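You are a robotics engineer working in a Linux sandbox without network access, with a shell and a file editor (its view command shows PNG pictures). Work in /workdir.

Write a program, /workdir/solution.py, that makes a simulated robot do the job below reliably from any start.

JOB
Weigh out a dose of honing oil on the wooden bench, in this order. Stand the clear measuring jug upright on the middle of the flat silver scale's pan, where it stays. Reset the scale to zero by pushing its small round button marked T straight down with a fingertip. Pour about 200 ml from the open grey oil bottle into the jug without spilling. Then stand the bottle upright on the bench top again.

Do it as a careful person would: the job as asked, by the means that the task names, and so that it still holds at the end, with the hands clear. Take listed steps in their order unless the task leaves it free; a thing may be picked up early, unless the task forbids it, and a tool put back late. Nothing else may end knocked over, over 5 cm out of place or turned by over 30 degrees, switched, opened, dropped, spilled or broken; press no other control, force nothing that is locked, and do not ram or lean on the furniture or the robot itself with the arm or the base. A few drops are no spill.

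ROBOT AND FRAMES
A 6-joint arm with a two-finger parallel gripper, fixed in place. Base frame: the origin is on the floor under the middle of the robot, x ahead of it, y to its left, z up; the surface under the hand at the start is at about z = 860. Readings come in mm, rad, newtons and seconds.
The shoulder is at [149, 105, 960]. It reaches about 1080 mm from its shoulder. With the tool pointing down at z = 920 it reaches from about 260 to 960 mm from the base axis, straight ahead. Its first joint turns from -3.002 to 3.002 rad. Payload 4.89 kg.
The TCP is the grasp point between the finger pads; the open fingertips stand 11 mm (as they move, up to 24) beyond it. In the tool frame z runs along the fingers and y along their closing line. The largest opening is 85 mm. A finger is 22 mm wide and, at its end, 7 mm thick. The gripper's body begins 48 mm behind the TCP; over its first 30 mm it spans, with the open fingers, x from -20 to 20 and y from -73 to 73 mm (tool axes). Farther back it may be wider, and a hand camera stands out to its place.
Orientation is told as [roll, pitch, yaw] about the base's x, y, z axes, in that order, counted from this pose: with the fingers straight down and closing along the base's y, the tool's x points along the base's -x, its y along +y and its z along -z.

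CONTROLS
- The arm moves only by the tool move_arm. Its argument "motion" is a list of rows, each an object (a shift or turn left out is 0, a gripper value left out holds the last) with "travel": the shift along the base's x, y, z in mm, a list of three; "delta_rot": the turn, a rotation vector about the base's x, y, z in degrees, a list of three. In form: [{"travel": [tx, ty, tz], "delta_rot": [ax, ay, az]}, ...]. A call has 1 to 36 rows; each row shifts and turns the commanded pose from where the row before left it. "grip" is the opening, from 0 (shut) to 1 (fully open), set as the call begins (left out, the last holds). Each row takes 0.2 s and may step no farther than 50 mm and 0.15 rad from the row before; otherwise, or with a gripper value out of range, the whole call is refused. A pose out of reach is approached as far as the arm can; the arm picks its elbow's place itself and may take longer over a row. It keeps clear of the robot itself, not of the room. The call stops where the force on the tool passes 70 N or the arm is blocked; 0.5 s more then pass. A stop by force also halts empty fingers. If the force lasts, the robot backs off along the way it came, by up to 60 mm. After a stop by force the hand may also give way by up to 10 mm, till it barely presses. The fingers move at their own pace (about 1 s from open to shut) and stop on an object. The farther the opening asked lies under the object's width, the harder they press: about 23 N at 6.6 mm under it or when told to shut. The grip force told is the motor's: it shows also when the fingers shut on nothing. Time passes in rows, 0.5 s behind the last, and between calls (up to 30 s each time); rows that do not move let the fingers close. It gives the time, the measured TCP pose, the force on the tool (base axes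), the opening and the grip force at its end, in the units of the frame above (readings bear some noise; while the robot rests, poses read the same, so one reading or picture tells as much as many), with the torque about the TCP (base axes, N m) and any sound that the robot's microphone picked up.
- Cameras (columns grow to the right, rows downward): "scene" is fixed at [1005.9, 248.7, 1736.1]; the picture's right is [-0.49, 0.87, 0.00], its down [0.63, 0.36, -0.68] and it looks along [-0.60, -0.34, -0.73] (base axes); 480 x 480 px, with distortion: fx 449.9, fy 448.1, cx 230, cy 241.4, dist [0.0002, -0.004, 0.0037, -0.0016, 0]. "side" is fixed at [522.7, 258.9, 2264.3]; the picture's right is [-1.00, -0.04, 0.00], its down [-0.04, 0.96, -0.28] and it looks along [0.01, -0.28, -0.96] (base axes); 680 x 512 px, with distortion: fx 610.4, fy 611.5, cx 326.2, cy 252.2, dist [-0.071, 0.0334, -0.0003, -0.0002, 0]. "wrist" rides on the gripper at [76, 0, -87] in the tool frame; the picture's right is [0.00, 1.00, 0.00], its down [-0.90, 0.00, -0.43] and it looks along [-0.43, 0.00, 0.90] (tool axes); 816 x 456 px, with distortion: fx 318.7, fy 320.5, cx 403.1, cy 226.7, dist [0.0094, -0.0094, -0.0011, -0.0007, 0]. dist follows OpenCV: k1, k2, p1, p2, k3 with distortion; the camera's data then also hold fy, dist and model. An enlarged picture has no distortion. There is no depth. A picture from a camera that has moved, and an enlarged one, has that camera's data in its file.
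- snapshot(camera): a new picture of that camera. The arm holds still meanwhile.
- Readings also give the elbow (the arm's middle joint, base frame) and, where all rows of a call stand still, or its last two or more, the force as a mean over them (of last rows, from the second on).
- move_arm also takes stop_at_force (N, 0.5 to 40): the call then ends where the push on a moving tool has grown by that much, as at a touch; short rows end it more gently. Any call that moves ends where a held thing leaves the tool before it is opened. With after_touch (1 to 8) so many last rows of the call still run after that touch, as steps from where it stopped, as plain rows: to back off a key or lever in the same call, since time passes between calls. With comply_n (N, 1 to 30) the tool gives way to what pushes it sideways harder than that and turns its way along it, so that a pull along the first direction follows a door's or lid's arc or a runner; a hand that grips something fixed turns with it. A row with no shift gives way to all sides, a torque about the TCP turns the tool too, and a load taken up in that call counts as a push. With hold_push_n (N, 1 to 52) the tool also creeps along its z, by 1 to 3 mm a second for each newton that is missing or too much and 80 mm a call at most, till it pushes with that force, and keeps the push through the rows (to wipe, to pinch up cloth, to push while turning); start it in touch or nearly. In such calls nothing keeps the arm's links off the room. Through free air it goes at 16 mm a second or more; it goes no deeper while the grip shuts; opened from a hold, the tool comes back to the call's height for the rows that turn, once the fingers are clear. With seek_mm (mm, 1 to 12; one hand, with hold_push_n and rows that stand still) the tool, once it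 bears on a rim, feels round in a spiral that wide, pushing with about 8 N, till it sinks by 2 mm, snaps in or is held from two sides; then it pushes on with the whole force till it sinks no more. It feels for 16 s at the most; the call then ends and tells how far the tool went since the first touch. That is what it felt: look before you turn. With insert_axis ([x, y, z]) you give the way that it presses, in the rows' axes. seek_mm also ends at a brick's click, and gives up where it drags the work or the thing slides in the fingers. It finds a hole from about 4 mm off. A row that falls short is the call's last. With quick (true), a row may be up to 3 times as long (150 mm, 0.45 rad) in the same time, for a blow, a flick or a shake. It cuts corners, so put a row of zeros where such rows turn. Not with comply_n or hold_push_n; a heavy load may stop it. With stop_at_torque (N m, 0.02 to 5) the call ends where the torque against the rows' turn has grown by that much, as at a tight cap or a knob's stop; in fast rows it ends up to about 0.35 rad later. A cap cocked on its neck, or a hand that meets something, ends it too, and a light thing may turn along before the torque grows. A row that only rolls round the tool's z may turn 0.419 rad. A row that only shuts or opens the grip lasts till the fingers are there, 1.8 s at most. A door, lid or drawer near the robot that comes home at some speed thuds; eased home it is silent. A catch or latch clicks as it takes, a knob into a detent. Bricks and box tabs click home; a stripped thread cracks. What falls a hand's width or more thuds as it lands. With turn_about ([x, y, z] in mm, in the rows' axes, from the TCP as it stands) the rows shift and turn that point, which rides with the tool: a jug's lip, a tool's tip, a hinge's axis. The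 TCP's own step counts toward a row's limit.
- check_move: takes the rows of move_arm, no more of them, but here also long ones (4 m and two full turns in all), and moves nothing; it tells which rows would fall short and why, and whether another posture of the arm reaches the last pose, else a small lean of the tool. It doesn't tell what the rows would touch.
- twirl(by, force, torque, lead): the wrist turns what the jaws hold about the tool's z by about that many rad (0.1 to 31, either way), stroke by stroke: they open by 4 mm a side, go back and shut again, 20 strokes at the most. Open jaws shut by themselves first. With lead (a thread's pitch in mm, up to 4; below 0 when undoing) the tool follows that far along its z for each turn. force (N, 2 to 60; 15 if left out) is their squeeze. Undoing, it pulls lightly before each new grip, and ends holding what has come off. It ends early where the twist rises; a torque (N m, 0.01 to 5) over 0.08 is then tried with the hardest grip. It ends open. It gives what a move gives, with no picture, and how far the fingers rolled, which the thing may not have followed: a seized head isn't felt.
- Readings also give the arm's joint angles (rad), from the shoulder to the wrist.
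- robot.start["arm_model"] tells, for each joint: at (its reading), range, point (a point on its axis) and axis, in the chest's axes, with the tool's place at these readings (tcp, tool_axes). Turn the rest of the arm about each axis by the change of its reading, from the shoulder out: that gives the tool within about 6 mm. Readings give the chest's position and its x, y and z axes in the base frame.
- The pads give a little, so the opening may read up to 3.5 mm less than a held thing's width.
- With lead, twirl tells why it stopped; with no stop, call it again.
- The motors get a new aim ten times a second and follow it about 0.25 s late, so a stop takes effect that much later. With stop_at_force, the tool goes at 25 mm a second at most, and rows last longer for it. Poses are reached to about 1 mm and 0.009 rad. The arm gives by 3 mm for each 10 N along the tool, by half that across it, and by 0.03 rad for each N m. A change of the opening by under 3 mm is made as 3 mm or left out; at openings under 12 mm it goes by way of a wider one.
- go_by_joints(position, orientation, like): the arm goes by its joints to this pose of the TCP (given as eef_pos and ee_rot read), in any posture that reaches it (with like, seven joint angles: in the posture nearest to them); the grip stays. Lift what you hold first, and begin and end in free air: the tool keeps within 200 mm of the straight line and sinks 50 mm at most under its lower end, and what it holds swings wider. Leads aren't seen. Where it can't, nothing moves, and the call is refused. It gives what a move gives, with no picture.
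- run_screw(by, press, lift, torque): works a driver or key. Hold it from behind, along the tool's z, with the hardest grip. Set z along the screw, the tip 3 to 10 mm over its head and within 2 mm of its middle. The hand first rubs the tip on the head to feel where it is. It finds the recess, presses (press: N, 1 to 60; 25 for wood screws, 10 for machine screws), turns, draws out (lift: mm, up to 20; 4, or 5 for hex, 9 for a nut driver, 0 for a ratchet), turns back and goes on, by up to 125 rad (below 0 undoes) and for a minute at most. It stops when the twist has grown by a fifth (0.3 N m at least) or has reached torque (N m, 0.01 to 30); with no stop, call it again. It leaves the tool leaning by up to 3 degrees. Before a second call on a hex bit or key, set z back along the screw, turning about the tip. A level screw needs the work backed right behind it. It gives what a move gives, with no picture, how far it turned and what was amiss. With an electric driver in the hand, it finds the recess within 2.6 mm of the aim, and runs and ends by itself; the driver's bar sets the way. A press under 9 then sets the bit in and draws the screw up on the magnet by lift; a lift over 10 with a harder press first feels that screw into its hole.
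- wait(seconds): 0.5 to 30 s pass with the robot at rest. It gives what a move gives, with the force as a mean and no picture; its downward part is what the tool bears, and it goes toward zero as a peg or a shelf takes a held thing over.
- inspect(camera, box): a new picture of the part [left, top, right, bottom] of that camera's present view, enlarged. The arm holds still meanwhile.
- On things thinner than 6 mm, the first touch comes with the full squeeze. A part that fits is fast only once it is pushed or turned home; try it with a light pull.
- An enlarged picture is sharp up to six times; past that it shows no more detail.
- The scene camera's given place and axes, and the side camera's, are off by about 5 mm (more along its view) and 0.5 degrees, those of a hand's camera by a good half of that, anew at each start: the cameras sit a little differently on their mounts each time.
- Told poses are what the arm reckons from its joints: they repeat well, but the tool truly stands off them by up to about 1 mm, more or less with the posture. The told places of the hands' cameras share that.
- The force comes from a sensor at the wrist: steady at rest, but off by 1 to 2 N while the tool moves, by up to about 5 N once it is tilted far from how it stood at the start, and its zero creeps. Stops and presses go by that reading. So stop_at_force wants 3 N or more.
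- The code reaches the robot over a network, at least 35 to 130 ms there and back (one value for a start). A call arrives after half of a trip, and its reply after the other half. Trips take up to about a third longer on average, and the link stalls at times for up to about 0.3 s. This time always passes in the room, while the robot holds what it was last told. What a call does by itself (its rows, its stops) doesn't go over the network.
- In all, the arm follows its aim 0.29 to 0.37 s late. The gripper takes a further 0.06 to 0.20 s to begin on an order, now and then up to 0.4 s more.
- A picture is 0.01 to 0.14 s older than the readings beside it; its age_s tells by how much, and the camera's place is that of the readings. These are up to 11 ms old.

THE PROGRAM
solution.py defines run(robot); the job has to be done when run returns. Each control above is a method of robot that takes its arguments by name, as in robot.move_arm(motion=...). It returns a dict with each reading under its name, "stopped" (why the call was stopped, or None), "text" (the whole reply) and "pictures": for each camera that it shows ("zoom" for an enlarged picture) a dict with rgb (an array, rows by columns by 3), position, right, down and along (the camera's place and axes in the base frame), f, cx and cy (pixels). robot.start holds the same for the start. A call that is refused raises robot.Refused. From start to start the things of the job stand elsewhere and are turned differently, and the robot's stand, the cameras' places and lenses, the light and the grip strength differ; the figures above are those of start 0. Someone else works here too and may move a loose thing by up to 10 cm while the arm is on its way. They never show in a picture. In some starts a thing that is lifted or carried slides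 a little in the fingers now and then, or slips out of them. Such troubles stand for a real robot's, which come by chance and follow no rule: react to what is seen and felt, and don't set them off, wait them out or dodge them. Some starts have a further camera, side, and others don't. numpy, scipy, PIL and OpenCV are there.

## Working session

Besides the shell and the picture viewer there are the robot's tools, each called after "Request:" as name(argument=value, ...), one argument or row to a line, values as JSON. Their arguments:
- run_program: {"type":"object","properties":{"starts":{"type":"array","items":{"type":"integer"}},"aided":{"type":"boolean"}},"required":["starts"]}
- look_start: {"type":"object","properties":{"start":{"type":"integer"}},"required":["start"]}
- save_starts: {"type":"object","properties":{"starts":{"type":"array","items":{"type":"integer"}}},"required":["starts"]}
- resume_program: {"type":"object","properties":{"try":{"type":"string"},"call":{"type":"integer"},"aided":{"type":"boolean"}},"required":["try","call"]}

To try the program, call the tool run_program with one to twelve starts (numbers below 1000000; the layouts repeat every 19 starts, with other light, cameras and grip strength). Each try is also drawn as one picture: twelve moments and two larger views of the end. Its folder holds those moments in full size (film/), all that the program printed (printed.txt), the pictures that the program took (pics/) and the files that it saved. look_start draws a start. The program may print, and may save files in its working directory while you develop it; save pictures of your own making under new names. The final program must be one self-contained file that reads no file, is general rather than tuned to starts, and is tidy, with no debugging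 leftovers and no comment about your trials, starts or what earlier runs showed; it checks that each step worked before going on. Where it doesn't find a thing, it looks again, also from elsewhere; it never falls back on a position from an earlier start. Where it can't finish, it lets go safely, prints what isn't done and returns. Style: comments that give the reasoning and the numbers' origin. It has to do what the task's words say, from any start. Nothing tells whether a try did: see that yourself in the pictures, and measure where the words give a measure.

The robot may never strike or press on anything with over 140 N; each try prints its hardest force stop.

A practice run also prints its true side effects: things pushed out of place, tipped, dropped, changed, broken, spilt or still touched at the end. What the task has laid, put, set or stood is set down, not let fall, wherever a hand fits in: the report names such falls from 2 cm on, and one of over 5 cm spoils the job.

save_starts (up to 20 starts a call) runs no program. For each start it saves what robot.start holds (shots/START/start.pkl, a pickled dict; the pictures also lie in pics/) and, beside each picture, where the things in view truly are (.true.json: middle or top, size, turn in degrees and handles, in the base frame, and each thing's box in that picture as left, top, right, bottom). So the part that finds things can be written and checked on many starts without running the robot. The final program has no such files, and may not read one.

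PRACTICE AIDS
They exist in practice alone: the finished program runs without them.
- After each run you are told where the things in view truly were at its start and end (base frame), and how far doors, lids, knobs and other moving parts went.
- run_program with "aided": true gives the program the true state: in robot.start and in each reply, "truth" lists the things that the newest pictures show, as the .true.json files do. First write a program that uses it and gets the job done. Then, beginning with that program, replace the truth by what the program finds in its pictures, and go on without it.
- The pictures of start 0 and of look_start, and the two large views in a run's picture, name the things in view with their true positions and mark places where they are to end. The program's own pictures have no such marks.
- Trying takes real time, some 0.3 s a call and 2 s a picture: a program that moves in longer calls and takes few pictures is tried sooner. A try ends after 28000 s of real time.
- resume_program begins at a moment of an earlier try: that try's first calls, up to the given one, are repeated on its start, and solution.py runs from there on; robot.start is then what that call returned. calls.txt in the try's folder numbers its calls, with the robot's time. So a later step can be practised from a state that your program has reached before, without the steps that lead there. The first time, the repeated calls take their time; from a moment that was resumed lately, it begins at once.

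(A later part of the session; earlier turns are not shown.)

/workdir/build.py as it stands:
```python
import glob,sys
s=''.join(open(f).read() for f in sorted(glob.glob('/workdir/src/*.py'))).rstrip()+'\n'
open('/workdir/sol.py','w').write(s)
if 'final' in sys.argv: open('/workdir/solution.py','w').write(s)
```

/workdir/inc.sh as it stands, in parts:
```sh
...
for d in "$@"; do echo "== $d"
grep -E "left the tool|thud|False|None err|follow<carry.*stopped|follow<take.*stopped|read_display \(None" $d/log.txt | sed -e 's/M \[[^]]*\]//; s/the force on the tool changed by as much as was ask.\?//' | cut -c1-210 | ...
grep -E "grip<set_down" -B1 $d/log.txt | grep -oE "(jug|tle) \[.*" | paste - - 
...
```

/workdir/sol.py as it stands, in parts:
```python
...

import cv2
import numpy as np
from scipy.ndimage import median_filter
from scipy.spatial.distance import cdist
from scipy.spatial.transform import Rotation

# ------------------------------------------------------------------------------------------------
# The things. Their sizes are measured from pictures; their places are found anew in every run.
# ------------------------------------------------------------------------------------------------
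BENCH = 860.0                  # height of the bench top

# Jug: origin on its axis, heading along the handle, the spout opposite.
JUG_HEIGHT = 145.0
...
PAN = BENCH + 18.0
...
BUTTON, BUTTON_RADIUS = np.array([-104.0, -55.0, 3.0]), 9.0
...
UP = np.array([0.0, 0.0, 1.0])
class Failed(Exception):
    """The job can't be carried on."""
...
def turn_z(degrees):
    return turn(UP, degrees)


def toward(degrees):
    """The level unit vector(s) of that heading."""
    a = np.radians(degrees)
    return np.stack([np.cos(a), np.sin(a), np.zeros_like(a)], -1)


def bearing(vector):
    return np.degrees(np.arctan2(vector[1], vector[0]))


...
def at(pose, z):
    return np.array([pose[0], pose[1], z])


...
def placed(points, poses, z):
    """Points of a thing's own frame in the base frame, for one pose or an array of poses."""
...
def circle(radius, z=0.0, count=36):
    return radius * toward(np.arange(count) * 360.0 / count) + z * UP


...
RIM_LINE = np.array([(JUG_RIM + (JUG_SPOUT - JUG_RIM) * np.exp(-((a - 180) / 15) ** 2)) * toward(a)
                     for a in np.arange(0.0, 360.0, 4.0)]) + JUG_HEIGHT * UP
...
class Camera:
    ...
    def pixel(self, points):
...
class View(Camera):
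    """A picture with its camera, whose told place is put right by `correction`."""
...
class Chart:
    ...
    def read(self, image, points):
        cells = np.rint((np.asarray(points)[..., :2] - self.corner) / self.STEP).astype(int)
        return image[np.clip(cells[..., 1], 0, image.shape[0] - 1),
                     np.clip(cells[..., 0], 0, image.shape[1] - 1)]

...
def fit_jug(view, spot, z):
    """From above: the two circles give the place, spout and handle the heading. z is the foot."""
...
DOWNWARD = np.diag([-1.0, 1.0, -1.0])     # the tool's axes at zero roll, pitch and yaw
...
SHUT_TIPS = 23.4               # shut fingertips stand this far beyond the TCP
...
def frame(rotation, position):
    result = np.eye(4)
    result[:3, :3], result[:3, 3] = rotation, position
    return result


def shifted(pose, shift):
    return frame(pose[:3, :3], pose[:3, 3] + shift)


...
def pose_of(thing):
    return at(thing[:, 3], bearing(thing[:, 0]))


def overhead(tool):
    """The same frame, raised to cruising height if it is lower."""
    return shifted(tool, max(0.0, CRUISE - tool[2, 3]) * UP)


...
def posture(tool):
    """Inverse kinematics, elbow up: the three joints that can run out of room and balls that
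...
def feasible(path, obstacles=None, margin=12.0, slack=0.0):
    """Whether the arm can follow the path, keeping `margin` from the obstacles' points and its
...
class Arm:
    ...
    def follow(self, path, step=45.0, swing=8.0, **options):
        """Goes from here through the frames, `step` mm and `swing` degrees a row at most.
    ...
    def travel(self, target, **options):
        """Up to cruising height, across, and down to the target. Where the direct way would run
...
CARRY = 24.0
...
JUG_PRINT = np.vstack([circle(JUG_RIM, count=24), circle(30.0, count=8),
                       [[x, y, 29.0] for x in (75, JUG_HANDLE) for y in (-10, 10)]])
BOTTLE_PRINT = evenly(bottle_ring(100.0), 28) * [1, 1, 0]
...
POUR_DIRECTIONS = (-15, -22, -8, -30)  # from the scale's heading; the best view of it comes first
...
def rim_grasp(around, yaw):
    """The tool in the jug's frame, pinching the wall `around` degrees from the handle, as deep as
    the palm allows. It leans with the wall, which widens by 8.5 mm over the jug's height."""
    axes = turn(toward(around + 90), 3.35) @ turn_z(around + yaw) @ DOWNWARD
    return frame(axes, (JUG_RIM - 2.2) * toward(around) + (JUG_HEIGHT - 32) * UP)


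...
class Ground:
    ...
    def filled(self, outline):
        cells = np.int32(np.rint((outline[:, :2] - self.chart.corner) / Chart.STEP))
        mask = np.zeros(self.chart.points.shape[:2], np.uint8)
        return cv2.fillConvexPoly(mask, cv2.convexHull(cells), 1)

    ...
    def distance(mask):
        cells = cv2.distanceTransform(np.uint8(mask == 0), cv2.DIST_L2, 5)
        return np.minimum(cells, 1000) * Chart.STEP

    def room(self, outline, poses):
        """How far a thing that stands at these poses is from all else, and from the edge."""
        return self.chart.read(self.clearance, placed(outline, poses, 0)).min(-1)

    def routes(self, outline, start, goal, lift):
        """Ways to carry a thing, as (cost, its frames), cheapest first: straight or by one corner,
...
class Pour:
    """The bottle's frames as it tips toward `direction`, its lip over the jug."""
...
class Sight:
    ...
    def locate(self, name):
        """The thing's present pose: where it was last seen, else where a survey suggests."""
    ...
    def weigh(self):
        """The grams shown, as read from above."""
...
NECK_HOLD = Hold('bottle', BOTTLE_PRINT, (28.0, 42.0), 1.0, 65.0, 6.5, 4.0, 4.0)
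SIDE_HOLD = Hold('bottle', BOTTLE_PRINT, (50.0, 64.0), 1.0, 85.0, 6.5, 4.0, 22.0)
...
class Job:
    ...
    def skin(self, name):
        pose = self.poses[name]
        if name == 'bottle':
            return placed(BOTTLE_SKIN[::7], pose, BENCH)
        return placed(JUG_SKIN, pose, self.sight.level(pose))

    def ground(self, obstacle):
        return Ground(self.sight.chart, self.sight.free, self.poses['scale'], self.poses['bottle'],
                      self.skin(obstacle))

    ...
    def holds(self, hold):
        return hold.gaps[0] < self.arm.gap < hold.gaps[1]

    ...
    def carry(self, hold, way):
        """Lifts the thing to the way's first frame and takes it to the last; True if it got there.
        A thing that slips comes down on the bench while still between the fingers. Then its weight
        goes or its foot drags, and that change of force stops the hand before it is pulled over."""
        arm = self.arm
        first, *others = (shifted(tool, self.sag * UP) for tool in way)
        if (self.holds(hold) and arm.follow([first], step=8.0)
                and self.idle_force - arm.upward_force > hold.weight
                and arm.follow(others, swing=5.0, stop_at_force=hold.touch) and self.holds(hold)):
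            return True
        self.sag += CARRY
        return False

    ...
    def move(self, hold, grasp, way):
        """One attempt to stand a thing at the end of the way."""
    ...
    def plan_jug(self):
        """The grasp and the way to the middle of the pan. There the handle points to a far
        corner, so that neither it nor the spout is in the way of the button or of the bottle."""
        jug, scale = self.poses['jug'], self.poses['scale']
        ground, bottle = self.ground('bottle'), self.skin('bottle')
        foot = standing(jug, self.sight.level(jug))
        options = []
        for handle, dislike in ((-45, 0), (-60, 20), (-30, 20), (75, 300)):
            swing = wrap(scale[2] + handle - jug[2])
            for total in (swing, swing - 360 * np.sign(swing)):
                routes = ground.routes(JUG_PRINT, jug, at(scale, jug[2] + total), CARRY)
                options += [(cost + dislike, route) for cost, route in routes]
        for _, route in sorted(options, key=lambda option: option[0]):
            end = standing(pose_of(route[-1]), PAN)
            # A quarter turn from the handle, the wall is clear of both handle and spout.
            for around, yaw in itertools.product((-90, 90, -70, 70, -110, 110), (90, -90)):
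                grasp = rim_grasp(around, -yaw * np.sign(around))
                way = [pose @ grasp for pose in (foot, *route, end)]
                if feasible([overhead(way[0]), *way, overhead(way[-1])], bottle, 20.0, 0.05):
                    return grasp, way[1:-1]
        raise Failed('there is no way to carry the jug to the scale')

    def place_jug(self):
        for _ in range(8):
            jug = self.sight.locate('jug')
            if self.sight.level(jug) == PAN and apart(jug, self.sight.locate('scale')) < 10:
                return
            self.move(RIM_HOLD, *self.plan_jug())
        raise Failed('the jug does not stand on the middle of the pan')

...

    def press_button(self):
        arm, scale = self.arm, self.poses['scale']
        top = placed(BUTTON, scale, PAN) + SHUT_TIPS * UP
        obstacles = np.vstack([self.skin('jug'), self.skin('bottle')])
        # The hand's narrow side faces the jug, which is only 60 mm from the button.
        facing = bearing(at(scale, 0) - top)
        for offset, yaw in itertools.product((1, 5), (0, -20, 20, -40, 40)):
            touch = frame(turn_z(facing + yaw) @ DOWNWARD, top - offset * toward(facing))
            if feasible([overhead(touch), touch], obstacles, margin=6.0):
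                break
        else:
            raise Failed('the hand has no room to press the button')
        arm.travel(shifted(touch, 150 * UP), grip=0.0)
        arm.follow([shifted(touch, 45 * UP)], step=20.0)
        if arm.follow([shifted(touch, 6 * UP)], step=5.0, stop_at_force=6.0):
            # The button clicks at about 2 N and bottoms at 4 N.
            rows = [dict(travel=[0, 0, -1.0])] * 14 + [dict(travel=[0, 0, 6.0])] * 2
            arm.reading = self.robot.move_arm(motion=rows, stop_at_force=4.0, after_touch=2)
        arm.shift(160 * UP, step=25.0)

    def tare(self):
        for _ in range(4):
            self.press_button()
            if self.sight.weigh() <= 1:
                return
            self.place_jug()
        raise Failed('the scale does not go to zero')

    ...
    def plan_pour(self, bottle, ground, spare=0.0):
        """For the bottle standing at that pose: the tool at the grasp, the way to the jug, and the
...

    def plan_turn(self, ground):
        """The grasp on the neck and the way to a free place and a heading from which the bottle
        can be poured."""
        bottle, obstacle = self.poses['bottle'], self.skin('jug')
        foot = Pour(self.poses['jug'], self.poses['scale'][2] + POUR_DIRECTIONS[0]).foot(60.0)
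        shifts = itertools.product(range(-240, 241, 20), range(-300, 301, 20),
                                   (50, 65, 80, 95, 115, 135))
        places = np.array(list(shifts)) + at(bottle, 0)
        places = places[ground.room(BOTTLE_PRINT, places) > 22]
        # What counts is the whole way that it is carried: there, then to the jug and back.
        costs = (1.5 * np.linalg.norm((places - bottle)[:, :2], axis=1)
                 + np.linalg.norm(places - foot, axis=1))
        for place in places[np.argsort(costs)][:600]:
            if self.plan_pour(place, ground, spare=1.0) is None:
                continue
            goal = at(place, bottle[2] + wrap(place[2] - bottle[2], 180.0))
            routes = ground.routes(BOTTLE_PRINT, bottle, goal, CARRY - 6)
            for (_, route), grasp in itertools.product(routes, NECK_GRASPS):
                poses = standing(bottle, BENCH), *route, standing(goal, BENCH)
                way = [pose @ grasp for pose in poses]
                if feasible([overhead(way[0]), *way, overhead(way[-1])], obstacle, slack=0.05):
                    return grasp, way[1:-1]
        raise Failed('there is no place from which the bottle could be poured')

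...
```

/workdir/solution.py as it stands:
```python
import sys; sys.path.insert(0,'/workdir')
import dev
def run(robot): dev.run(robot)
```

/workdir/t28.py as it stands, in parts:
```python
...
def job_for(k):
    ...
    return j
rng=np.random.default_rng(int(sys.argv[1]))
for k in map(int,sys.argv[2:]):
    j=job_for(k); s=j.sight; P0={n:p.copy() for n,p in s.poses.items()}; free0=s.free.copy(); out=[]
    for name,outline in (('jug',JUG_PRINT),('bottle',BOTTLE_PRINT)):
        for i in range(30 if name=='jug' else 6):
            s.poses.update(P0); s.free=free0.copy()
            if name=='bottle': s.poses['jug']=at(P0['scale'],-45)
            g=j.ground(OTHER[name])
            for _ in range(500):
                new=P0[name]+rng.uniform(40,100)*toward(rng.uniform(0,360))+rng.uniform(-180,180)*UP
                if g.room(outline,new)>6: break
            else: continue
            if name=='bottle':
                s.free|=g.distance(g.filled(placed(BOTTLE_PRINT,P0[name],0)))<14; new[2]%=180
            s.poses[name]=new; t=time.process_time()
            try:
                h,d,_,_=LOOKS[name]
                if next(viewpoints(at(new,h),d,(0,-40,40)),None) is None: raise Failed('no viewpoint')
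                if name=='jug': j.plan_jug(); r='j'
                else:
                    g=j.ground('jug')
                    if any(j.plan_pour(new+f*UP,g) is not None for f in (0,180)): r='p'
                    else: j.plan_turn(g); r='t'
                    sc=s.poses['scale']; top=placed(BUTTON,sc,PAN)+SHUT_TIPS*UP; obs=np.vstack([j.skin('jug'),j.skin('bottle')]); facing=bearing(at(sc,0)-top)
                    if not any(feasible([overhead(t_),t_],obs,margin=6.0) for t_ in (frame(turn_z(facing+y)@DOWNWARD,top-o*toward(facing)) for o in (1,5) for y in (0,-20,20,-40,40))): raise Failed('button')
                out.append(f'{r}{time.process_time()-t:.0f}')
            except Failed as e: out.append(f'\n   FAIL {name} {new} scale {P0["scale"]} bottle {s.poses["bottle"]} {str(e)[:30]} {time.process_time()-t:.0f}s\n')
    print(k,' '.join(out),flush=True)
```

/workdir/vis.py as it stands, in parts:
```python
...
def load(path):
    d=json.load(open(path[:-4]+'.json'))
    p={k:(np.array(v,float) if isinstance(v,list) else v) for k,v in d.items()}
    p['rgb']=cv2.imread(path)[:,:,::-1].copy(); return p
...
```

```bash
cd /workdir && grep -vE "snapshot|inspect|read_display" runs/022_start195/log.txt | sed -e 's/M \[[^]]*\]//; s/the force on the tool changed by as much as was ask.\?//; s/<pour_once<pour_oil//; s/follow<//' | awk '/^53 /,/^262 /' | grep -vE "look|fit (jug|scale|bottle)|travel" | awk '/fit_held/{printf "%s", $0; next}{print}' | cut -c1-200 | sed 's/  */ /g' | awk 'NR<=22 || NR>=34'
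```

```text
53 take 18 t 97.4 [509.0, 287.9, 962.3] F [-0.2, 1.1, 2.4] gap 85.2 0.0 stopped in row 18: tle [14. -0. 14.] tilt 0 foot 860.0
54 grip<take 1 t 99.5 [509.2, 287.7, 962.3] F [-1.55, 0.21, 2.76] gap 57.1 25.9 tle [15. -0. 14.] tilt 0 foot 860.0
 fit_held [ 2. 2. -4.]56 carry 3 t 101.2 [509.1, 289.2, 985.8] F [-0.5, 1.7, -6.5] gap 57.1 25.4 tle [15. -0. 14.] tilt 0 foot 883.0
57 carry 24 t 114.9 [465.8, -24.4, 985.6] F [1.5, -5.0, -9.4] gap 57.1 25.3 stopped in row 21: tle [15. -0. 14.] tilt 0 foot 883.0
58 shift<set_down 5 t 116.6 [466.1, -24.2, 969.2] F [1.4, -4.5, -8.9] gap 57.1 25.9 tle [15. -1. 14.] tilt 1 foot 866.0
59 shift<set_down 16 t 118.5 [465.6, -24.1, 962.2] F [1.7, -4.6, -8.9] gap 57.1 26.0 stopped in row 6: tle [15. -0. 14.] tilt 0 foot 860.0
60 grip<set_down 1 t 120.0 [465.7, -24.1, 962.3] F [1.59, -4.53, -1.79] gap 85.2 0.1 tle [14. -0. 14.] tilt 0 foot 860.0
61 set_down 6 t 121.9 [437.9, -99.0, 990.6] F [1.8, -3.8, -0.5] gap 85.2 0.1 tle [14. -1. 99.] tilt 0 foot 860.0
 still bottle [ 0. -1. 0.] 0.48 True
 still bottle [-2. -8. 0.] 0.38 True
82 take 1 t 141.8 [437.2, -95.5, 991.7] F [2.0, -4.9, 0.1] gap 85.2 0.1 tle [13. -1. 96.] tilt 0 foot 860.0
83 take 18 t 146.2 [466.3, -22.4, 962.7] F [1.0, -4.5, 0.4] gap 85.2 0.0 stopped in row 18: tle [14. -0. 15.] tilt 0 foot 860.0
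84 grip<take 1 t 148.4 [466.1, -22.4, 962.7] F [0.88, -4.54, 0.23] gap 57.1 25.9 tle [14. 0. 15.] tilt 0 foot 860.0
 fit_held [ 2. 2. -3.]86 carry 3 t 149.9 [466.1, -21.5, 985.2] F [1.7, -5.5, -9.7] gap 57.1 26.0 tle [15. -0. 15.] tilt 0 foot 883.0
87 carry 24 t 155.4 [457.2, -91.4, 986.5] F [0.9, -5.5, -9.8] gap 57.1 25.4 tle [15. 0. 14.] tilt 0 foot 884.0
 fit_held [0. 0. 0.]89 tip 23 t 160.8 [537.2, -108.9, 1077.4] F [1.4, -2.8, -9.9] gap 57.1 25.7 tle [15. 1. 14.] tilt 52 foot 954.0
 fit_held [ 0. 2. -1.]92 tip<dose 1 t 161.9 [536.0, -107.3, 1077.7] F [1.6, -2.9, -10.1] gap 57.1 25.6 tle [14. 0. 14.] tilt 54 foot 955.0
 fit_held [ 0. 2. -1.]95 tip<dose 1 t 163.0 [534.3, -107.4, 1078.3] F [2.0, -3.1, -9.8] gap 57.1 26.0 tle [15. 0. 14.] tilt 56 foot 957.0
 fit_held [ 0. 2. -1.]98 tip<dose 1 t 164.2 [533.3, -107.2, 1077.9] F [2.3, -2.8, -9.3] gap 57.1 25.7 tle [15. 1. 15.] tilt 58 foot 958.0
 fit_held [ 0. 2. -1.]101 tip<dose 1 t 165.3 [532.4, -106.9, 1079.6] F [1.9, -2.7, -10.5] gap 57.1 26.2 tle [15. -0. 14.] tilt 60 foot 962.0
 fit_held [ 0. 2. -1.]104 tip<dose 1 t 166.4 [531.0, -106.6, 1080.7] F [2.0, -2.2, -9.5] gap 57.1 26.0 tle [15. 0. 15.] tilt 62 foot 965.0
 fit_held [ 0. 2. -1.]107 tip<dose 1 t 167.5 [530.7, -106.5, 1081.3] F [1.3, -2.3, -9.3] gap 57.1 25.9 tle [15. 0. 14.] tilt 64 foot 967.0
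 fit_held [ 0. 2. -1.]143 tip<dose 1 t 181.0 [529.5, -106.3, 1086.7] F [1.1, -1.3, -7.7] gap 57.1 25.6 tle [15. 0. 14.] tilt 80 foot 994.0
 fit_held [ 0. 2. -1.]146 tip<dose 1 t 182.1 [529.3, -105.7, 1087.0] F [1.0, -1.5, -7.2] gap 57.1 25.8 tle [14. 0. 15.] tilt 81 foot 994.0
 fit_held [ 0. 2. -1.]149 tip<dose 1 t 183.2 [529.9, -106.4, 1087.3] F [1.4, -1.3, -7.1] gap 57.1 25.7 tle [15. 1. 15.] tilt 81 foot 996.0
 fit_held [ 0. 2. -1.]152 tip<dose 1 t 184.3 [530.3, -106.5, 1087.6] F [1.3, -0.9, -7.2] gap 57.1 25.7 tle [14. 0. 14.] tilt 82 foot 997.0
 fit_held [20. 22. 19.]154 tip 34 t 192.0 [456.8, -90.8, 1010.4] F [1.8, -6.2, -7.6] gap 57.1 25.7 tle [15. -1. 15.] tilt 4 foot 904.0
155 shift<set_down 11 t 194.9 [456.7, -90.2, 968.4] F [1.4, -5.8, -7.7] gap 57.1 25.6 tle [14. -0. 14.] tilt 4 foot 862.0
156 shift<set_down 16 t 196.3 [456.3, -91.0, 965.2] F [0.8, -6.1, -8.2] gap 57.1 25.1 stopped in row 4: tle [15. -0. 15.] tilt 0 foot 862.0
157 grip<set_down 1 t 197.6 [456.4, -90.9, 965.3] F [0.98, -5.46, -2.19] gap 85.2 0.1 tle [12. 0. 16.] tilt 0 foot 860.0
158 set_down 6 t 199.6 [411.1, -156.2, 994.7] F [1.9, -5.1, -0.4] gap 85.2 0.1 tle [ 12. 0. 101.] tilt 0 foot 860.0
 still bottle [ 0. -1. 0.] 0.45 True
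 still bottle [-4. -7. 0.] 0.35 True
179 take 1 t 219.7 [414.5, -153.4, 991.6] F [1.7, -5.4, -0.1] gap 85.2 0.1 tle [13. 0. 96.] tilt 0 foot 860.0
180 take 18 t 224.1 [460.0, -87.7, 962.1] F [0.9, -5.9, -0.3] gap 85.2 0.0 stopped in row 18: tle [15. -1. 14.] tilt 0 foot 860.0
181 grip<take 1 t 226.3 [459.0, -88.1, 961.9] F [1.0, -5.58, -0.22] gap 57.1 25.4 tle [15. 0. 15.] tilt 0 foot 860.0
 fit_held [ 2.5 0. -3. ]183 carry 4 t 228.0 [459.6, -87.0, 985.6] F [1.3, -5.4, -8.3] gap 57.1 26.1 tle [16. 0. 15.] tilt 0 foot 883.0
184 carry 24 t 233.6 [457.1, -92.7, 986.0] F [1.4, -5.4, -7.7] gap 57.1 25.4 tle [16. 0. 15.] tilt 1 foot 883.0
 fit_held [0. 0. 0.]186 tip 23 t 239.2 [538.0, -108.7, 1082.3] F [2.4, -2.6, -8.4] gap 57.1 25.5 tle [12. -0. 16.] tilt 50 foot 955.0
 fit_held [-0.5 10. 0. ]189 tip<dose 1 t 240.3 [537.3, -107.9, 1082.8] F [1.7, -2.7, -8.0] gap 57.1 25.4 tle [12. -0. 17.] tilt 50 foot 956.0
 fit_held [-0.5 12. -1. ]192 tip<dose 1 t 241.4 [536.8, -108.2, 1081.8] F [2.0, -3.0, -8.0] gap 57.1 25.5 tle [12. -0. 17.] tilt 51 foot 955.0
 fit_held [-0.5 12. 0. ]195 tip<dose 1 t 242.6 [535.9, -107.1, 1082.2] F [2.2, -3.3, -8.1] gap 57.1 25.4 tle [12. -0. 17.] tilt 52 foot 956.0
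 fit_held [-0.5 12. -1. ]198 tip<dose 1 t 243.7 [536.3, -107.7, 1082.6] F [2.0, -2.9, -7.5] gap 57.1 25.5 tle [12. 0. 17.] tilt 52 foot 956.0
 fit_held [-0.5 12. -1. ]201 tip<dose 1 t 244.8 [535.6, -108.2, 1081.9] F [1.6, -2.5, -8.1] gap 57.1 25.8 tle [13. -0. 17.] tilt 53 foot 956.0
 fit_held [-0.5 12. 0. ]204 tip<dose 1 t 245.9 [535.2, -106.9, 1082.9] F [1.9, -2.8, -8.0] gap 57.1 25.8 tle [12. 0. 17.] tilt 53 foot 958.0
 fit_held [-0.5 12. -1. ]207 tip<dose 1 t 247.1 [535.3, -107.9, 1082.1] F [2.0, -3.0, -7.6] gap 57.1 25.9 tle [12. 0. 17.] tilt 54 foot 957.0
 fit_held [-0.5 12. -1. ]210 tip<dose 1 t 248.2 [534.3, -107.3, 1081.9] F [2.1, -2.8, -8.4] gap 57.1 25.3 tle [13. 0. 17.] tilt 55 foot 958.0
 fit_held [-0.5 12. -1. ]213 tip<dose 1 t 249.4 [533.6, -107.1, 1083.6] F [1.7, -2.5, -7.9] gap 57.1 25.8 tle [12. -0. 17.] tilt 55 foot 960.0
 fit_held [-0.5 12. -1. ]216 tip<dose 1 t 251.5 [533.6, -106.9, 1081.8] F [2.3, -2.8, -7.7] gap 57.1 25.7 tle [13. 0. 17.] tilt 56 foot 958.0
 fit_held [-0.5 10. 1. ]219 tip<dose 1 t 253.5 [534.3, -106.5, 1083.5] F [1.3, -2.7, -8.3] gap 57.1 25.3 tle [13. 1. 17.] tilt 56 foot 960.0
 fit_held [-0.5 16. 0. ]221 tip 24 t 260.1 [456.2, -91.7, 1009.6] F [2.0, -5.3, -7.9] gap 57.1 25.7 tle [13. -1. 16.] tilt 7 foot 898.0
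222 shift<set_down 11 t 263.0 [456.2, -91.1, 969.3] F [1.7, -5.5, -4.7] gap 57.1 25.8 tle [13. -0. 17.] tilt 7 foot 858.0
223 shift<set_down 16 t 264.1 [456.2, -91.0, 969.2] F [2.3, -5.6, -5.7] gap 57.1 25.5 stopped in row 3: tle [13. -0. 17.] tilt 7 foot 858.0
224 grip<set_down 1 t 265.6 [456.2, -91.0, 969.2] F [1.89, -5.66, -1.13] gap 85.2 0.0 tle [13. 1. 31.] tilt 0 foot 860.0
225 set_down 6 t 267.7 [410.6, -156.9, 998.0] F [1.9, -5.4, -0.5] gap 85.2 0.1 tle [ 13. 0. 116.] tilt 0 foot 860.0
 still bottle [ 0. -1. 0.] 0.41 True
 still bottle [-4. -7. 0.] 0.35 True
246 take 1 t 288.0 [420.0, -140.1, 990.7] F [1.5, -5.8, -0.7] gap 85.2 0.0 tle [14. 0. 96.] tilt 0 foot 860.0
247 take 18 t 292.4 [466.5, -76.1, 961.7] F [1.1, -5.6, -0.7] gap 85.2 0.0 stopped in row 18: tle [15. 0. 15.] tilt 0 foot 860.0
248 grip<take 1 t 294.6 [466.7, -77.0, 961.9] F [1.35, -5.64, -0.64] gap 57.1 25.9 tle [15. -0. 15.] tilt 0 foot 860.0
 fit_held [ 3. 0. -3.]250 carry 4 t 296.3 [467.2, -75.9, 985.4] F [1.6, -5.8, -8.4] gap 57.1 25.7 tle [16. 0. 15.] tilt 0 foot 883.0
251 carry 24 t 301.8 [457.7, -92.0, 986.2] F [1.8, -5.0, -8.2] gap 57.1 25.4 tle [16. 0. 15.] tilt 0 foot 884.0
 fit_held [0. 0. 0.]253 tip 23 t 307.4 [537.5, -108.8, 1082.3] F [1.4, -2.7, -8.6] gap 57.1 26.1 tle [15. 0. 15.] tilt 51 foot 958.0
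 fit_held [ 0. 8. -2.]256 tip<dose 1 t 308.5 [536.5, -107.7, 1082.9] F [1.2, -2.3, -7.7] gap 57.1 26.0 tle [16. 0. 15.] tilt 53 foot 960.0
 fit_held [ 0. 10. -3.]259 tip<dose 1 t 309.6 [534.8, -107.9, 1082.0] F [1.7, -2.3, -8.1] gap 57.1 25.3 tle [16. -0. 15.] tilt 55 foot 961.0
 fit_held [ 0. 10. -3.]262 tip<dose 1 t 310.7 [535.3, -107.5, 1082.2] F [1.9, -2.4, -8.4] gap 57.1 25.4 tle [15. 0. 14.] tilt 56 foot 961.0
```

```bash
cd /workdir && grep -vE "snapshot|inspect|read_display" runs/022_start193/log.txt | sed -e 's/M \[[^]]*\]//; s/the force on the tool changed by as much as was ask.\?//; s/<pour_once<pour_oil//; s/follow<//' | awk '/^83 /,0' | grep -vE "look|fit (jug|scale|bottle)|travel" | awk '/fit_held/{printf "%s", $0; next}{print}' | cut -c1-200 | sed 's/  */ /g' | awk 'NR<=6 || NR%3==0 || NR>27'
```

```text
83 take 18 t 160.3 [659.8, 208.4, 961.2] F [1.5, 0.3, 0.9] gap 85.1 0.1 stopped in row 18: tle [16. -1. 14.] tilt 0 foot 860.0
84 grip<take 1 t 162.5 [659.8, 208.2, 961.4] F [0.26, 0.01, 1.05] gap 57.3 39.6 tle [16. 0. 14.] tilt 0 foot 860.0
 fit_held [2. 4. 2.]86 carry 4 t 164.4 [660.5, 207.5, 985.9] F [0.7, 0.3, -8.2] gap 57.3 39.6 tle [16. 0. 15.] tilt 0 foot 884.0
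87 carry 24 t 177.3 [599.6, -88.4, 985.4] F [1.0, 1.4, -7.9] gap 57.3 39.6 tle [16. 0. 14.] tilt 1 foot 884.0
 fit_held [0. 0. 0.]89 tip 23 t 182.8 [679.9, -105.6, 1078.4] F [0.1, 0.8, -8.3] gap 57.3 39.9 tle [16. -0. 15.] tilt 55 foot 958.0
 fit_held [-0.5 0. 0. ]92 tip<dose 1 t 184.2 [679.1, -105.3, 1078.7] F [0.0, 1.0, -8.2] gap 57.3 39.8 tle [16. -0. 14.] tilt 57 foot 960.0
 fit_held [-0.5 0. 0. ]101 tip<dose 1 t 188.1 [675.2, -104.4, 1079.8] F [0.3, 0.4, -8.5] gap 57.3 39.4 tle [16. 0. 14.] tilt 63 foot 966.0
 fit_held [-0.5 2. -1. ]110 tip<dose 1 t 192.0 [672.7, -103.0, 1082.9] F [0.2, 0.5, -8.5] gap 57.3 39.6 tle [16. -0. 14.] tilt 66 foot 972.0
 fit_held [-0.5 2. -1. ]119 tip<dose 1 t 195.8 [672.1, -103.8, 1085.3] F [0.2, 0.4, -8.6] gap 57.3 39.9 tle [16. -0. 14.] tilt 72 foot 982.0
 fit_held [-0.5 2. -1. ]128 tip<dose 1 t 199.7 [671.3, -103.4, 1086.3] F [0.4, 0.3, -8.3] gap 57.3 39.7 tle [15. -0. 14.] tilt 76 foot 989.0
 fit_held [-0.5 2. -1. ]137 tip<dose 1 t 203.7 [672.5, -103.6, 1086.3] F [0.3, 0.6, -7.6] gap 57.3 39.8 tle [15. 0. 13.] tilt 78 foot 991.0
 fit_held [-0.5 2. -1. ]146 tip<dose 1 t 207.6 [673.3, -103.9, 1088.5] F [0.4, 0.2, -7.6] gap 57.3 39.0 tle [16. 0. 14.] tilt 81 foot 997.0
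 fit_held [-0.5 2. -1. ]155 tip<dose 1 t 211.6 [673.0, -104.0, 1088.2] F [0.8, 0.4, -6.7] gap 57.3 39.7 tle [16. -1. 14.] tilt 82 foot 999.0
 fit_held [-0.5 2. -1. ]158 tip 33 t 219.7 [599.3, -88.5, 986.0] F [1.3, 0.9, -5.9] gap 57.3 39.9 tle [10. 1. 17.] tilt 5 foot 874.0
159 shift<set_down 5 t 221.9 [599.4, -88.1, 970.0] F [1.6, 1.4, -2.8] gap 57.3 39.3 stopped in row 5: tle [11. 0. 17.] tilt 5 foot 859.0
160 grip<set_down 1 t 223.5 [599.4, -88.1, 970.0] F [1.21, 1.21, 0.78] gap 85.1 0.0 tle [11. 2. 28.] tilt 0 foot 860.0
161 set_down 6 t 225.5 [552.8, -153.4, 999.1] F [1.3, 1.3, 1.4] gap 85.1 0.1 tle [ 11. 2. 113.] tilt 0 foot 860.0
```

```bash
cd /workdir && cat > t29.py <<'EOF'
import pickle,glob,numpy as np,cv2
from sol import *
np.set_printoptions(precision=1,suppress=True)
ims=[]
for d in sorted(glob.glob('runs/022_*')+glob.glob('runs/020_*')):
    P=pickle.load(open(d+'/pics.pkl','rb'))
    for who,p,T,rd in P:
        if 'seated<dose' in who:
            j=T['measuring jug']; pose=at(np.array(j['centre'])-16*toward(j['yaw']),j['yaw']); v=View(p)
            f,e=fit_jug(v,pose,PAN); f2,e2=fit_jug(v,pose+[0,30,0],PAN); f3,e3=fit_jug(v,pose+[-30,0,0],PAN)
            print(d,f-pose,round(e,2),'false',round(e2,2),round(e3,2))
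            im=p['rgb'].copy()
            for q in v.pixel(placed(RIM_LINE[::3],pose,PAN)): cv2.circle(im,tuple(int(a) for a in q),1,(255,0,0),-1)
            ims.append(cv2.resize(im,(612,342))); break
cv2.imwrite('v/tilt.png',np.vstack([np.hstack(ims[0:2]),np.hstack(ims[9:11])])[...,::-1])
EOF
python t29.py
```

```text
runs/020_start0 [ -1.   2. 215.] 0.15 false 0.02 0.09
runs/020_start12 [ -1.  -3. 253.] 0.14 false 0.02 0.1
runs/020_start13 [  1.5   0.  275. ] 0.14 false 0.03 0.09
runs/020_start14 [  1.5  -0.5 266. ] 0.12 false 0.03 0.07
runs/020_start15 [ -4.   4. 202.] 0.17 false 0.06 0.09
runs/020_start16 [ -1.  -4. 273.] 0.14 false 0.04 0.1
runs/020_start17 [  2.   0. 272.] 0.13 false 0.05 0.11
runs/020_start18 [ -5.5  -2.5 268. ] 0.13 false 0.04 0.08
runs/022_start190 [  0.5  -1.5 224. ] 0.16 false 0.03 0.11
runs/022_start191 [  2.   1. 207.] 0.11 false 0.02 0.07
runs/022_start192 [ -3.5   2.  224. ] 0.14 false 0.04 0.07
runs/022_start193 [ -6.  -2. 271.] 0.15 false 0.02 0.1
runs/022_start194 [  3.   -4.5 211. ] 0.14 false 0.02 0.06
runs/022_start195 [  4.   -3.5 215. ] 0.12 false 0.03 0.09
runs/022_start196 [  2.5  -2.  274. ] 0.15 false 0.04 0.1
runs/022_start197 [ -2.5   0.  279. ] 0.13 false 0.04 0.08
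```

View /workdir/v/tilt.png

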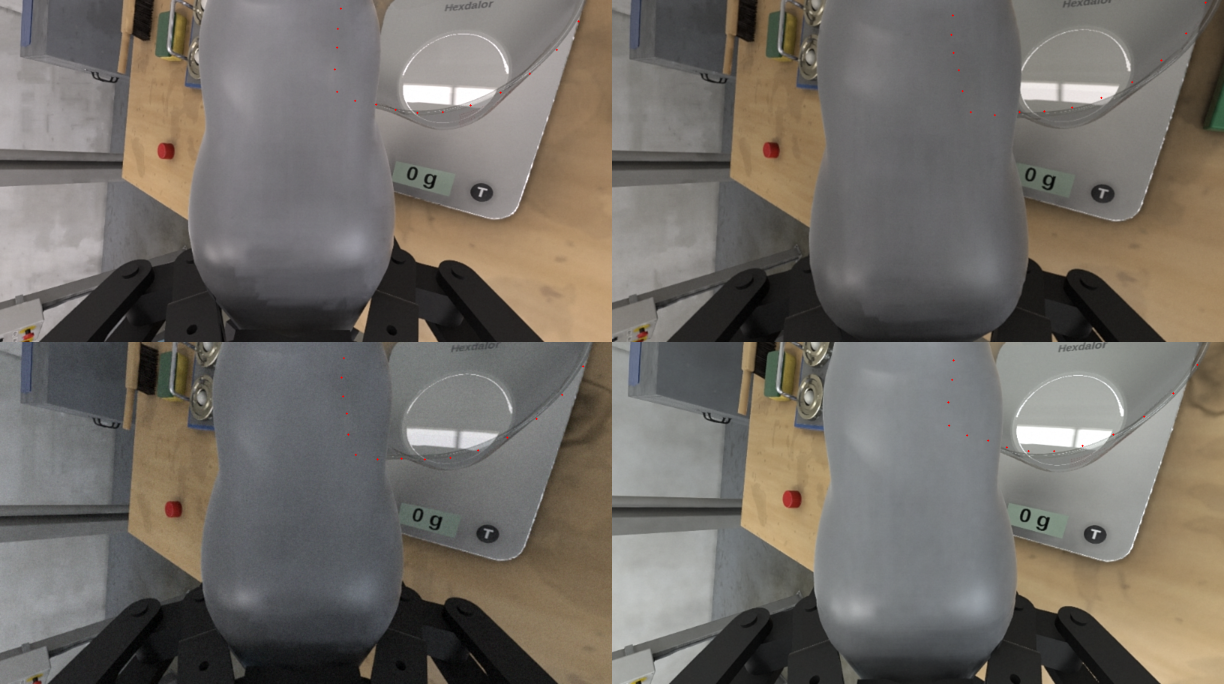

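```bash
cd /workdir && python - <<'EOF'
s=open('t28.py').read()
head=s[:s.index("rng=np.random")]
open('t30.py','w').write(head+'''
rng=np.random.default_rng(int(sys.argv[1]))
for k in map(int,sys.argv[2:]):
    j=job_for(k); s=j.sight; P0={n:p.copy() for n,p in s.poses.items()}; out=[]
    g=j.ground('jug'); s.free|=g.distance(g.filled(placed(BOTTLE_PRINT,P0['bottle'],0)))<14; s.free|=g.distance(g.filled(placed(JUG_PRINT,P0['jug'],0)))<14
    sc=P0['scale']
    for i in range(25):
        s.poses['bottle']=np.array([2000.,2000,0]); s.poses['jug']=np.array([2000.,-2000,0]); g=j.ground('jug')
        while True:
            b=np.array([rng.uniform(380,740),sc[1]+rng.uniform(-60,440),rng.uniform(0,180)])
            if g.room(BOTTLE_PRINT,b)>15: break
        s.poses['bottle']=b; g=j.ground('bottle')
        while True:
            q=np.array([rng.uniform(430,620),sc[1]+rng.uniform(-440,0),rng.uniform(0,360)])
            if g.room(JUG_PRINT,q)>10: break
        s.poses['jug']=q; t=time.process_time(); r=''
        for step in 'jbp':
            try:
                if step=='j': j.plan_jug()
                s.poses['jug']=at(sc,-45)
                if step=='b':
                    top=placed(BUTTON,sc,PAN)+SHUT_TIPS*UP; obs=np.vstack([j.skin('jug'),j.skin('bottle')]); facing=bearing(at(sc,0)-top)
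                    if not any(feasible([overhead(t_),t_],obs,margin=6.0) for t_ in (frame(turn_z(facing+y)@DOWNWARD,top-o*toward(facing)) for o in (1,5) for y in (0,-20,20,-40,40))): raise Failed('button')
                if step=='p':
                    g=j.ground('jug')
                    if not any(j.plan_pour(b+f*UP,g) is not None for f in (0,180)): j.plan_turn(g)
            except Failed as e: r+=step
        if r: out.append(f'\\n   FAIL {r} scale {sc} jug {q-sc} bottle {b-sc} {time.process_time()-t:.0f}s')
    print(k,' '.join(out),flush=True)
''')
EOF
export OMP_NUM_THREADS=1 OPENBLAS_NUM_THREADS=1; (timeout 560 python t30.py 3 0 1 2 3 4 5 6 7 8 > v/p1.txt 2>&1 &) ; timeout 560 python t30.py 4 9 10 11 12 13 14 15 16 17 18 > v/p2.txt 2>&1; sleep 15; cat v/p1.txt v/p2.txt | tr -s ' '
```

```text
0 
 FAIL b scale [ 718. -206. 0.] jug [-111. -349. 227.] bottle [-203. -15. 119.] 0s 
 FAIL b scale [ 718. -206. 0.] jug [-232. -223. 306.] bottle [-205. -18. 35.] 0s
1 
2 
 FAIL b scale [718. -83. 0.] jug [-262. -291. 108.] bottle [-208. -52. 180.] 0s
3 
4 
5 
 FAIL b scale [ 665. -130. 0.] jug [-130. -337. 275.] bottle [-196. -44. 134.] 0s 
 FAIL b scale [ 665. -130. 0.] jug [-136. -417. 18.] bottle [-204. -57. 59.] 0s
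6 
7 
8 
9 
10 
11 
 FAIL j scale [ 645. -180. 0.] jug [ -25. -439. 121.] bottle [-114. 357. 155.] 2s
12 
 FAIL j scale [ 768. -241. 0.] jug [-156. -401. 112.] bottle [-263. -52. 106.] 1s
13 
14 
 FAIL b scale [ 816. -130. 0.] jug [-245. -268. 134.] bottle [-214. -43. 18.] 0s 
 FAIL b scale [ 816. -130. 0.] jug [-277. -311. 263.] bottle [-211. -42. 159.] 0s
15 
 FAIL b scale [743. -80. 0.] jug [-282. -299. 71.] bottle [-193. -53. 55.] 0s
16 
17 
 FAIL b scale [ 707. -130. 0.] jug [-132. -333. 348.] bottle [-174. -3. 87.] 0s
18 
```

```bash
cd /workdir && python - <<'EOF'
def sub(f,a,b):
    s=open(f).read(); assert s.count(a)==1,(a,s.count(a)); open(f,'w').write(s.replace(a,b))
f='src/g_job.py'
sub(f,'''        arm = self.arm
        first, *others = (shifted(tool, self.sag * UP) for tool in way)
        if (self.holds(hold) and arm.follow([first], step=8.0)
                and self.idle_force - arm.upward_force > hold.weight
                and arm.follow(others, swing=5.0, stop_at_force=hold.touch) and self.holds(hold)):
            return True
''','''        def bears():
            return self.holds(hold) and self.idle_force - self.arm.upward_force > hold.weight

        way = [shifted(tool, self.sag * UP) for tool in way]
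        # The sensor's error changes as the hand turns; within a short leg that can't stop it.
        legs = (self.arm.follow(way[k:k + 8], swing=5.0, stop_at_force=hold.touch) and bears()
                for k in range(1, len(way), 8))
        if self.holds(hold) and self.arm.follow(way[:1], step=8.0) and bears() and all(legs):
            return True
''')
sub(f,'''    def press_button(self):
        arm, scale = self.arm, self.poses['scale']
        top = placed(BUTTON, scale, PAN) + SHUT_TIPS * UP
''','''    def plan_press(self):
        """The tool with its shut fingertips on the button, or None if there is no room for it."""
        scale = self.poses['scale']
        top = placed(BUTTON, scale, PAN) + SHUT_TIPS * UP
''')
sub(f,'''                break
        else:
            raise Failed('the hand has no room to press the button')
        arm.travel(''','''                return touch
        return None

    def press(self, touch):
        arm = self.arm
        arm.travel(''')
sub(f,'''        for _ in range(4):
            self.press_button()
            if self.sight.weigh() <= 1:
                return
            self.place_jug()
''','''        for _ in range(5):
            touch = self.plan_press()
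            if touch is None:
                # The hand reaches 112 mm from the button, and the bottle 63 mm from its middle.
                self.move(NECK_HOLD, *self.plan_turn(self.ground('jug'), from_button=180.0))
            else:
                self.press(touch)
                if self.sight.weigh() <= 1:
                    return
                self.place_jug()
            self.sight.locate('bottle')
''')
sub(f,'''    def plan_turn(self, ground):''','''    def plan_turn(self, ground, from_button=0.0):''')
sub(f,'''        bottle, obstacle = self.poses['bottle'], self.skin('jug')
        foot = Pour(self.poses['jug'], self.poses['scale'][2] + POUR_DIRECTIONS[0]).foot(60.0)
''','''        bottle, scale, obstacle = self.poses['bottle'], self.poses['scale'], self.skin('jug')
        foot = Pour(self.poses['jug'], scale[2] + POUR_DIRECTIONS[0]).foot(60.0)
''')
sub(f,'''        places = places[ground.room(BOTTLE_PRINT, places) > 22]
''','''        aside = np.linalg.norm((places - placed(BUTTON, scale, PAN))[:, :2], axis=1) >= from_button
        places = places[aside & (ground.room(BOTTLE_PRINT, places) > SIDE_HOLD.room)]
''')
EOF
python build.py; awk 'length>100' sol.py; python - <<'EOF'
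s=open('/workdir/t30.py').read()
a=s.index("                    top=placed(BUTTON"); b=s.index("                if step=='p'")
s=s[:a]+"""                    if j.plan_press() is None:
                        gr,way=j.plan_turn(j.ground('jug'),180.); s.free|=g.distance(g.filled(placed(BOTTLE_PRINT,b,0)))<14
                        b=s.poses['bottle']=pose_of(way[-1]@np.linalg.inv(gr)); out.append(f'aside {b-sc}')
                        if j.plan_press() is None: raise Failed('x')
"""+s[b:]
s=s.replace("sc[1]+rng.uniform(-60,440)","sc[1]+rng.uniform(-120,60)").replace("range(25)","range(15)")
open('/workdir/t31.py','w').write(s)
EOF
export OMP_NUM_THREADS=1 OPENBLAS_NUM_THREADS=1; (timeout 560 python t31.py 3 0 1 2 3 4 5 6 7 8 > v/p1.txt 2>&1 &) ; timeout 560 python t31.py 4 9 10 11 12 13 14 15 16 17 18 > v/p2.txt 2>&1; sleep 15; cat v/p1.txt v/p2.txt | tr -s ' ' | grep -c aside;  cat v/p1.txt v/p2.txt | tr -s ' ' | grep -E "FAIL|Error" | sed 's/aside.*//'
```

```text
20
 FAIL j scale [ 768. -241. 0.] jug [-180. -407. 148.] bottle [-214. 52. 17.] 1s 
 FAIL j scale [ 768. -241. 0.] jug [-174. -424. 304.] bottle [-261. 53. 65.] 1s 
 FAIL j scale [ 768. -241. 0.] jug [-159. -421. 118.] bottle [-246. 36. 144.] 1s
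```

```bash
cd /workdir && python - <<'EOF'
s=open('t28.py').read()
head=s[:s.index("rng=np.random")]
open('t32.py','w').write(head+'''
import cv2
j=job_for(12); s=j.sight; sc=s.poses['scale']; print(s.poses)
s.poses['jug']=sc+[-180,-407,148]
g=j.ground('bottle')
R=list(g.routes(JUG_PRINT,s.poses['jug'],at(sc,-45),CARRY)); print([(round(c),max(p[2,3] for p in r)) for c,r in R])
try: j.plan_jug(); print('ok with own bottle')
except Failed as e: print(e)
for around,yaw in itertools.product((-90,90),(90,-90)):
    gr=rim_grasp(around,-yaw*np.sign(around)); way=[p@gr for p in R[0][1]]
    print(around,yaw,[None if posture(w) is None else posture(w)[0].round(1).tolist() for w in [overhead(way[0])]+way[::8]])
''')
EOF
python t32.py
```

```text
{'jug': array([ 540., -501., -154.]), 'bottle': array([605., -75., 170.]), 'scale': array([ 768., -241.,    0.])}
[(1120, np.float64(902.0)), (1224, np.float64(902.0)), (1295, np.float64(902.0)), (1359, np.float64(902.0))]
there is no way to carry the jug to the scale
-90 90 [None, [0.8, 1.6, 2.7], [1.1, 1.6, -2.3], [1.2, 1.5, -1.1], [1.2, 1.5, 0.2]]
-90 -90 [None, [0.8, 1.6, -0.4], [1.1, 1.6, 0.8], [1.2, 1.5, 2.0], [1.2, 1.5, -3.0]]
90 90 [None, [0.4, 1.5, 2.6], [1.5, 1.5, -2.5], [1.6, 1.6, -1.0], [0.9, 1.6, 0.4]]
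90 -90 [None, [0.4, 1.5, -0.6], [1.5, 1.5, 0.7], [1.6, 1.6, 2.1], [0.9, 1.6, -2.8]]
```

```bash
cd /workdir && python - <<'EOF'
def sub(f,a,b):
    s=open(f).read(); assert s.count(a)==1,(a,s.count(a)); open(f,'w').write(s.replace(a,b))
f='src/g_job.py'
sub(f,'''            # A quarter turn from the handle, the wall is clear of both handle and spout.
            for around, yaw in itertools.product((-90, 90, -70, 70, -110, 110), (90, -90)):
                grasp = rim_grasp(around, -yaw * np.sign(around))
''','''            # About a quarter turn from the handle, the wall is clear of both handle and spout.
            for around, side, yaw in itertools.product((90, 70, 110, 50, 130), (-1, 1), (-90, 90)):
                grasp = rim_grasp(side * around, side * yaw)
''')
EOF
python build.py; awk 'length>100' sol.py; python t32.py | sed -n 3p; echo '{}' > faults.json
```

```text
ok with own bottle
```

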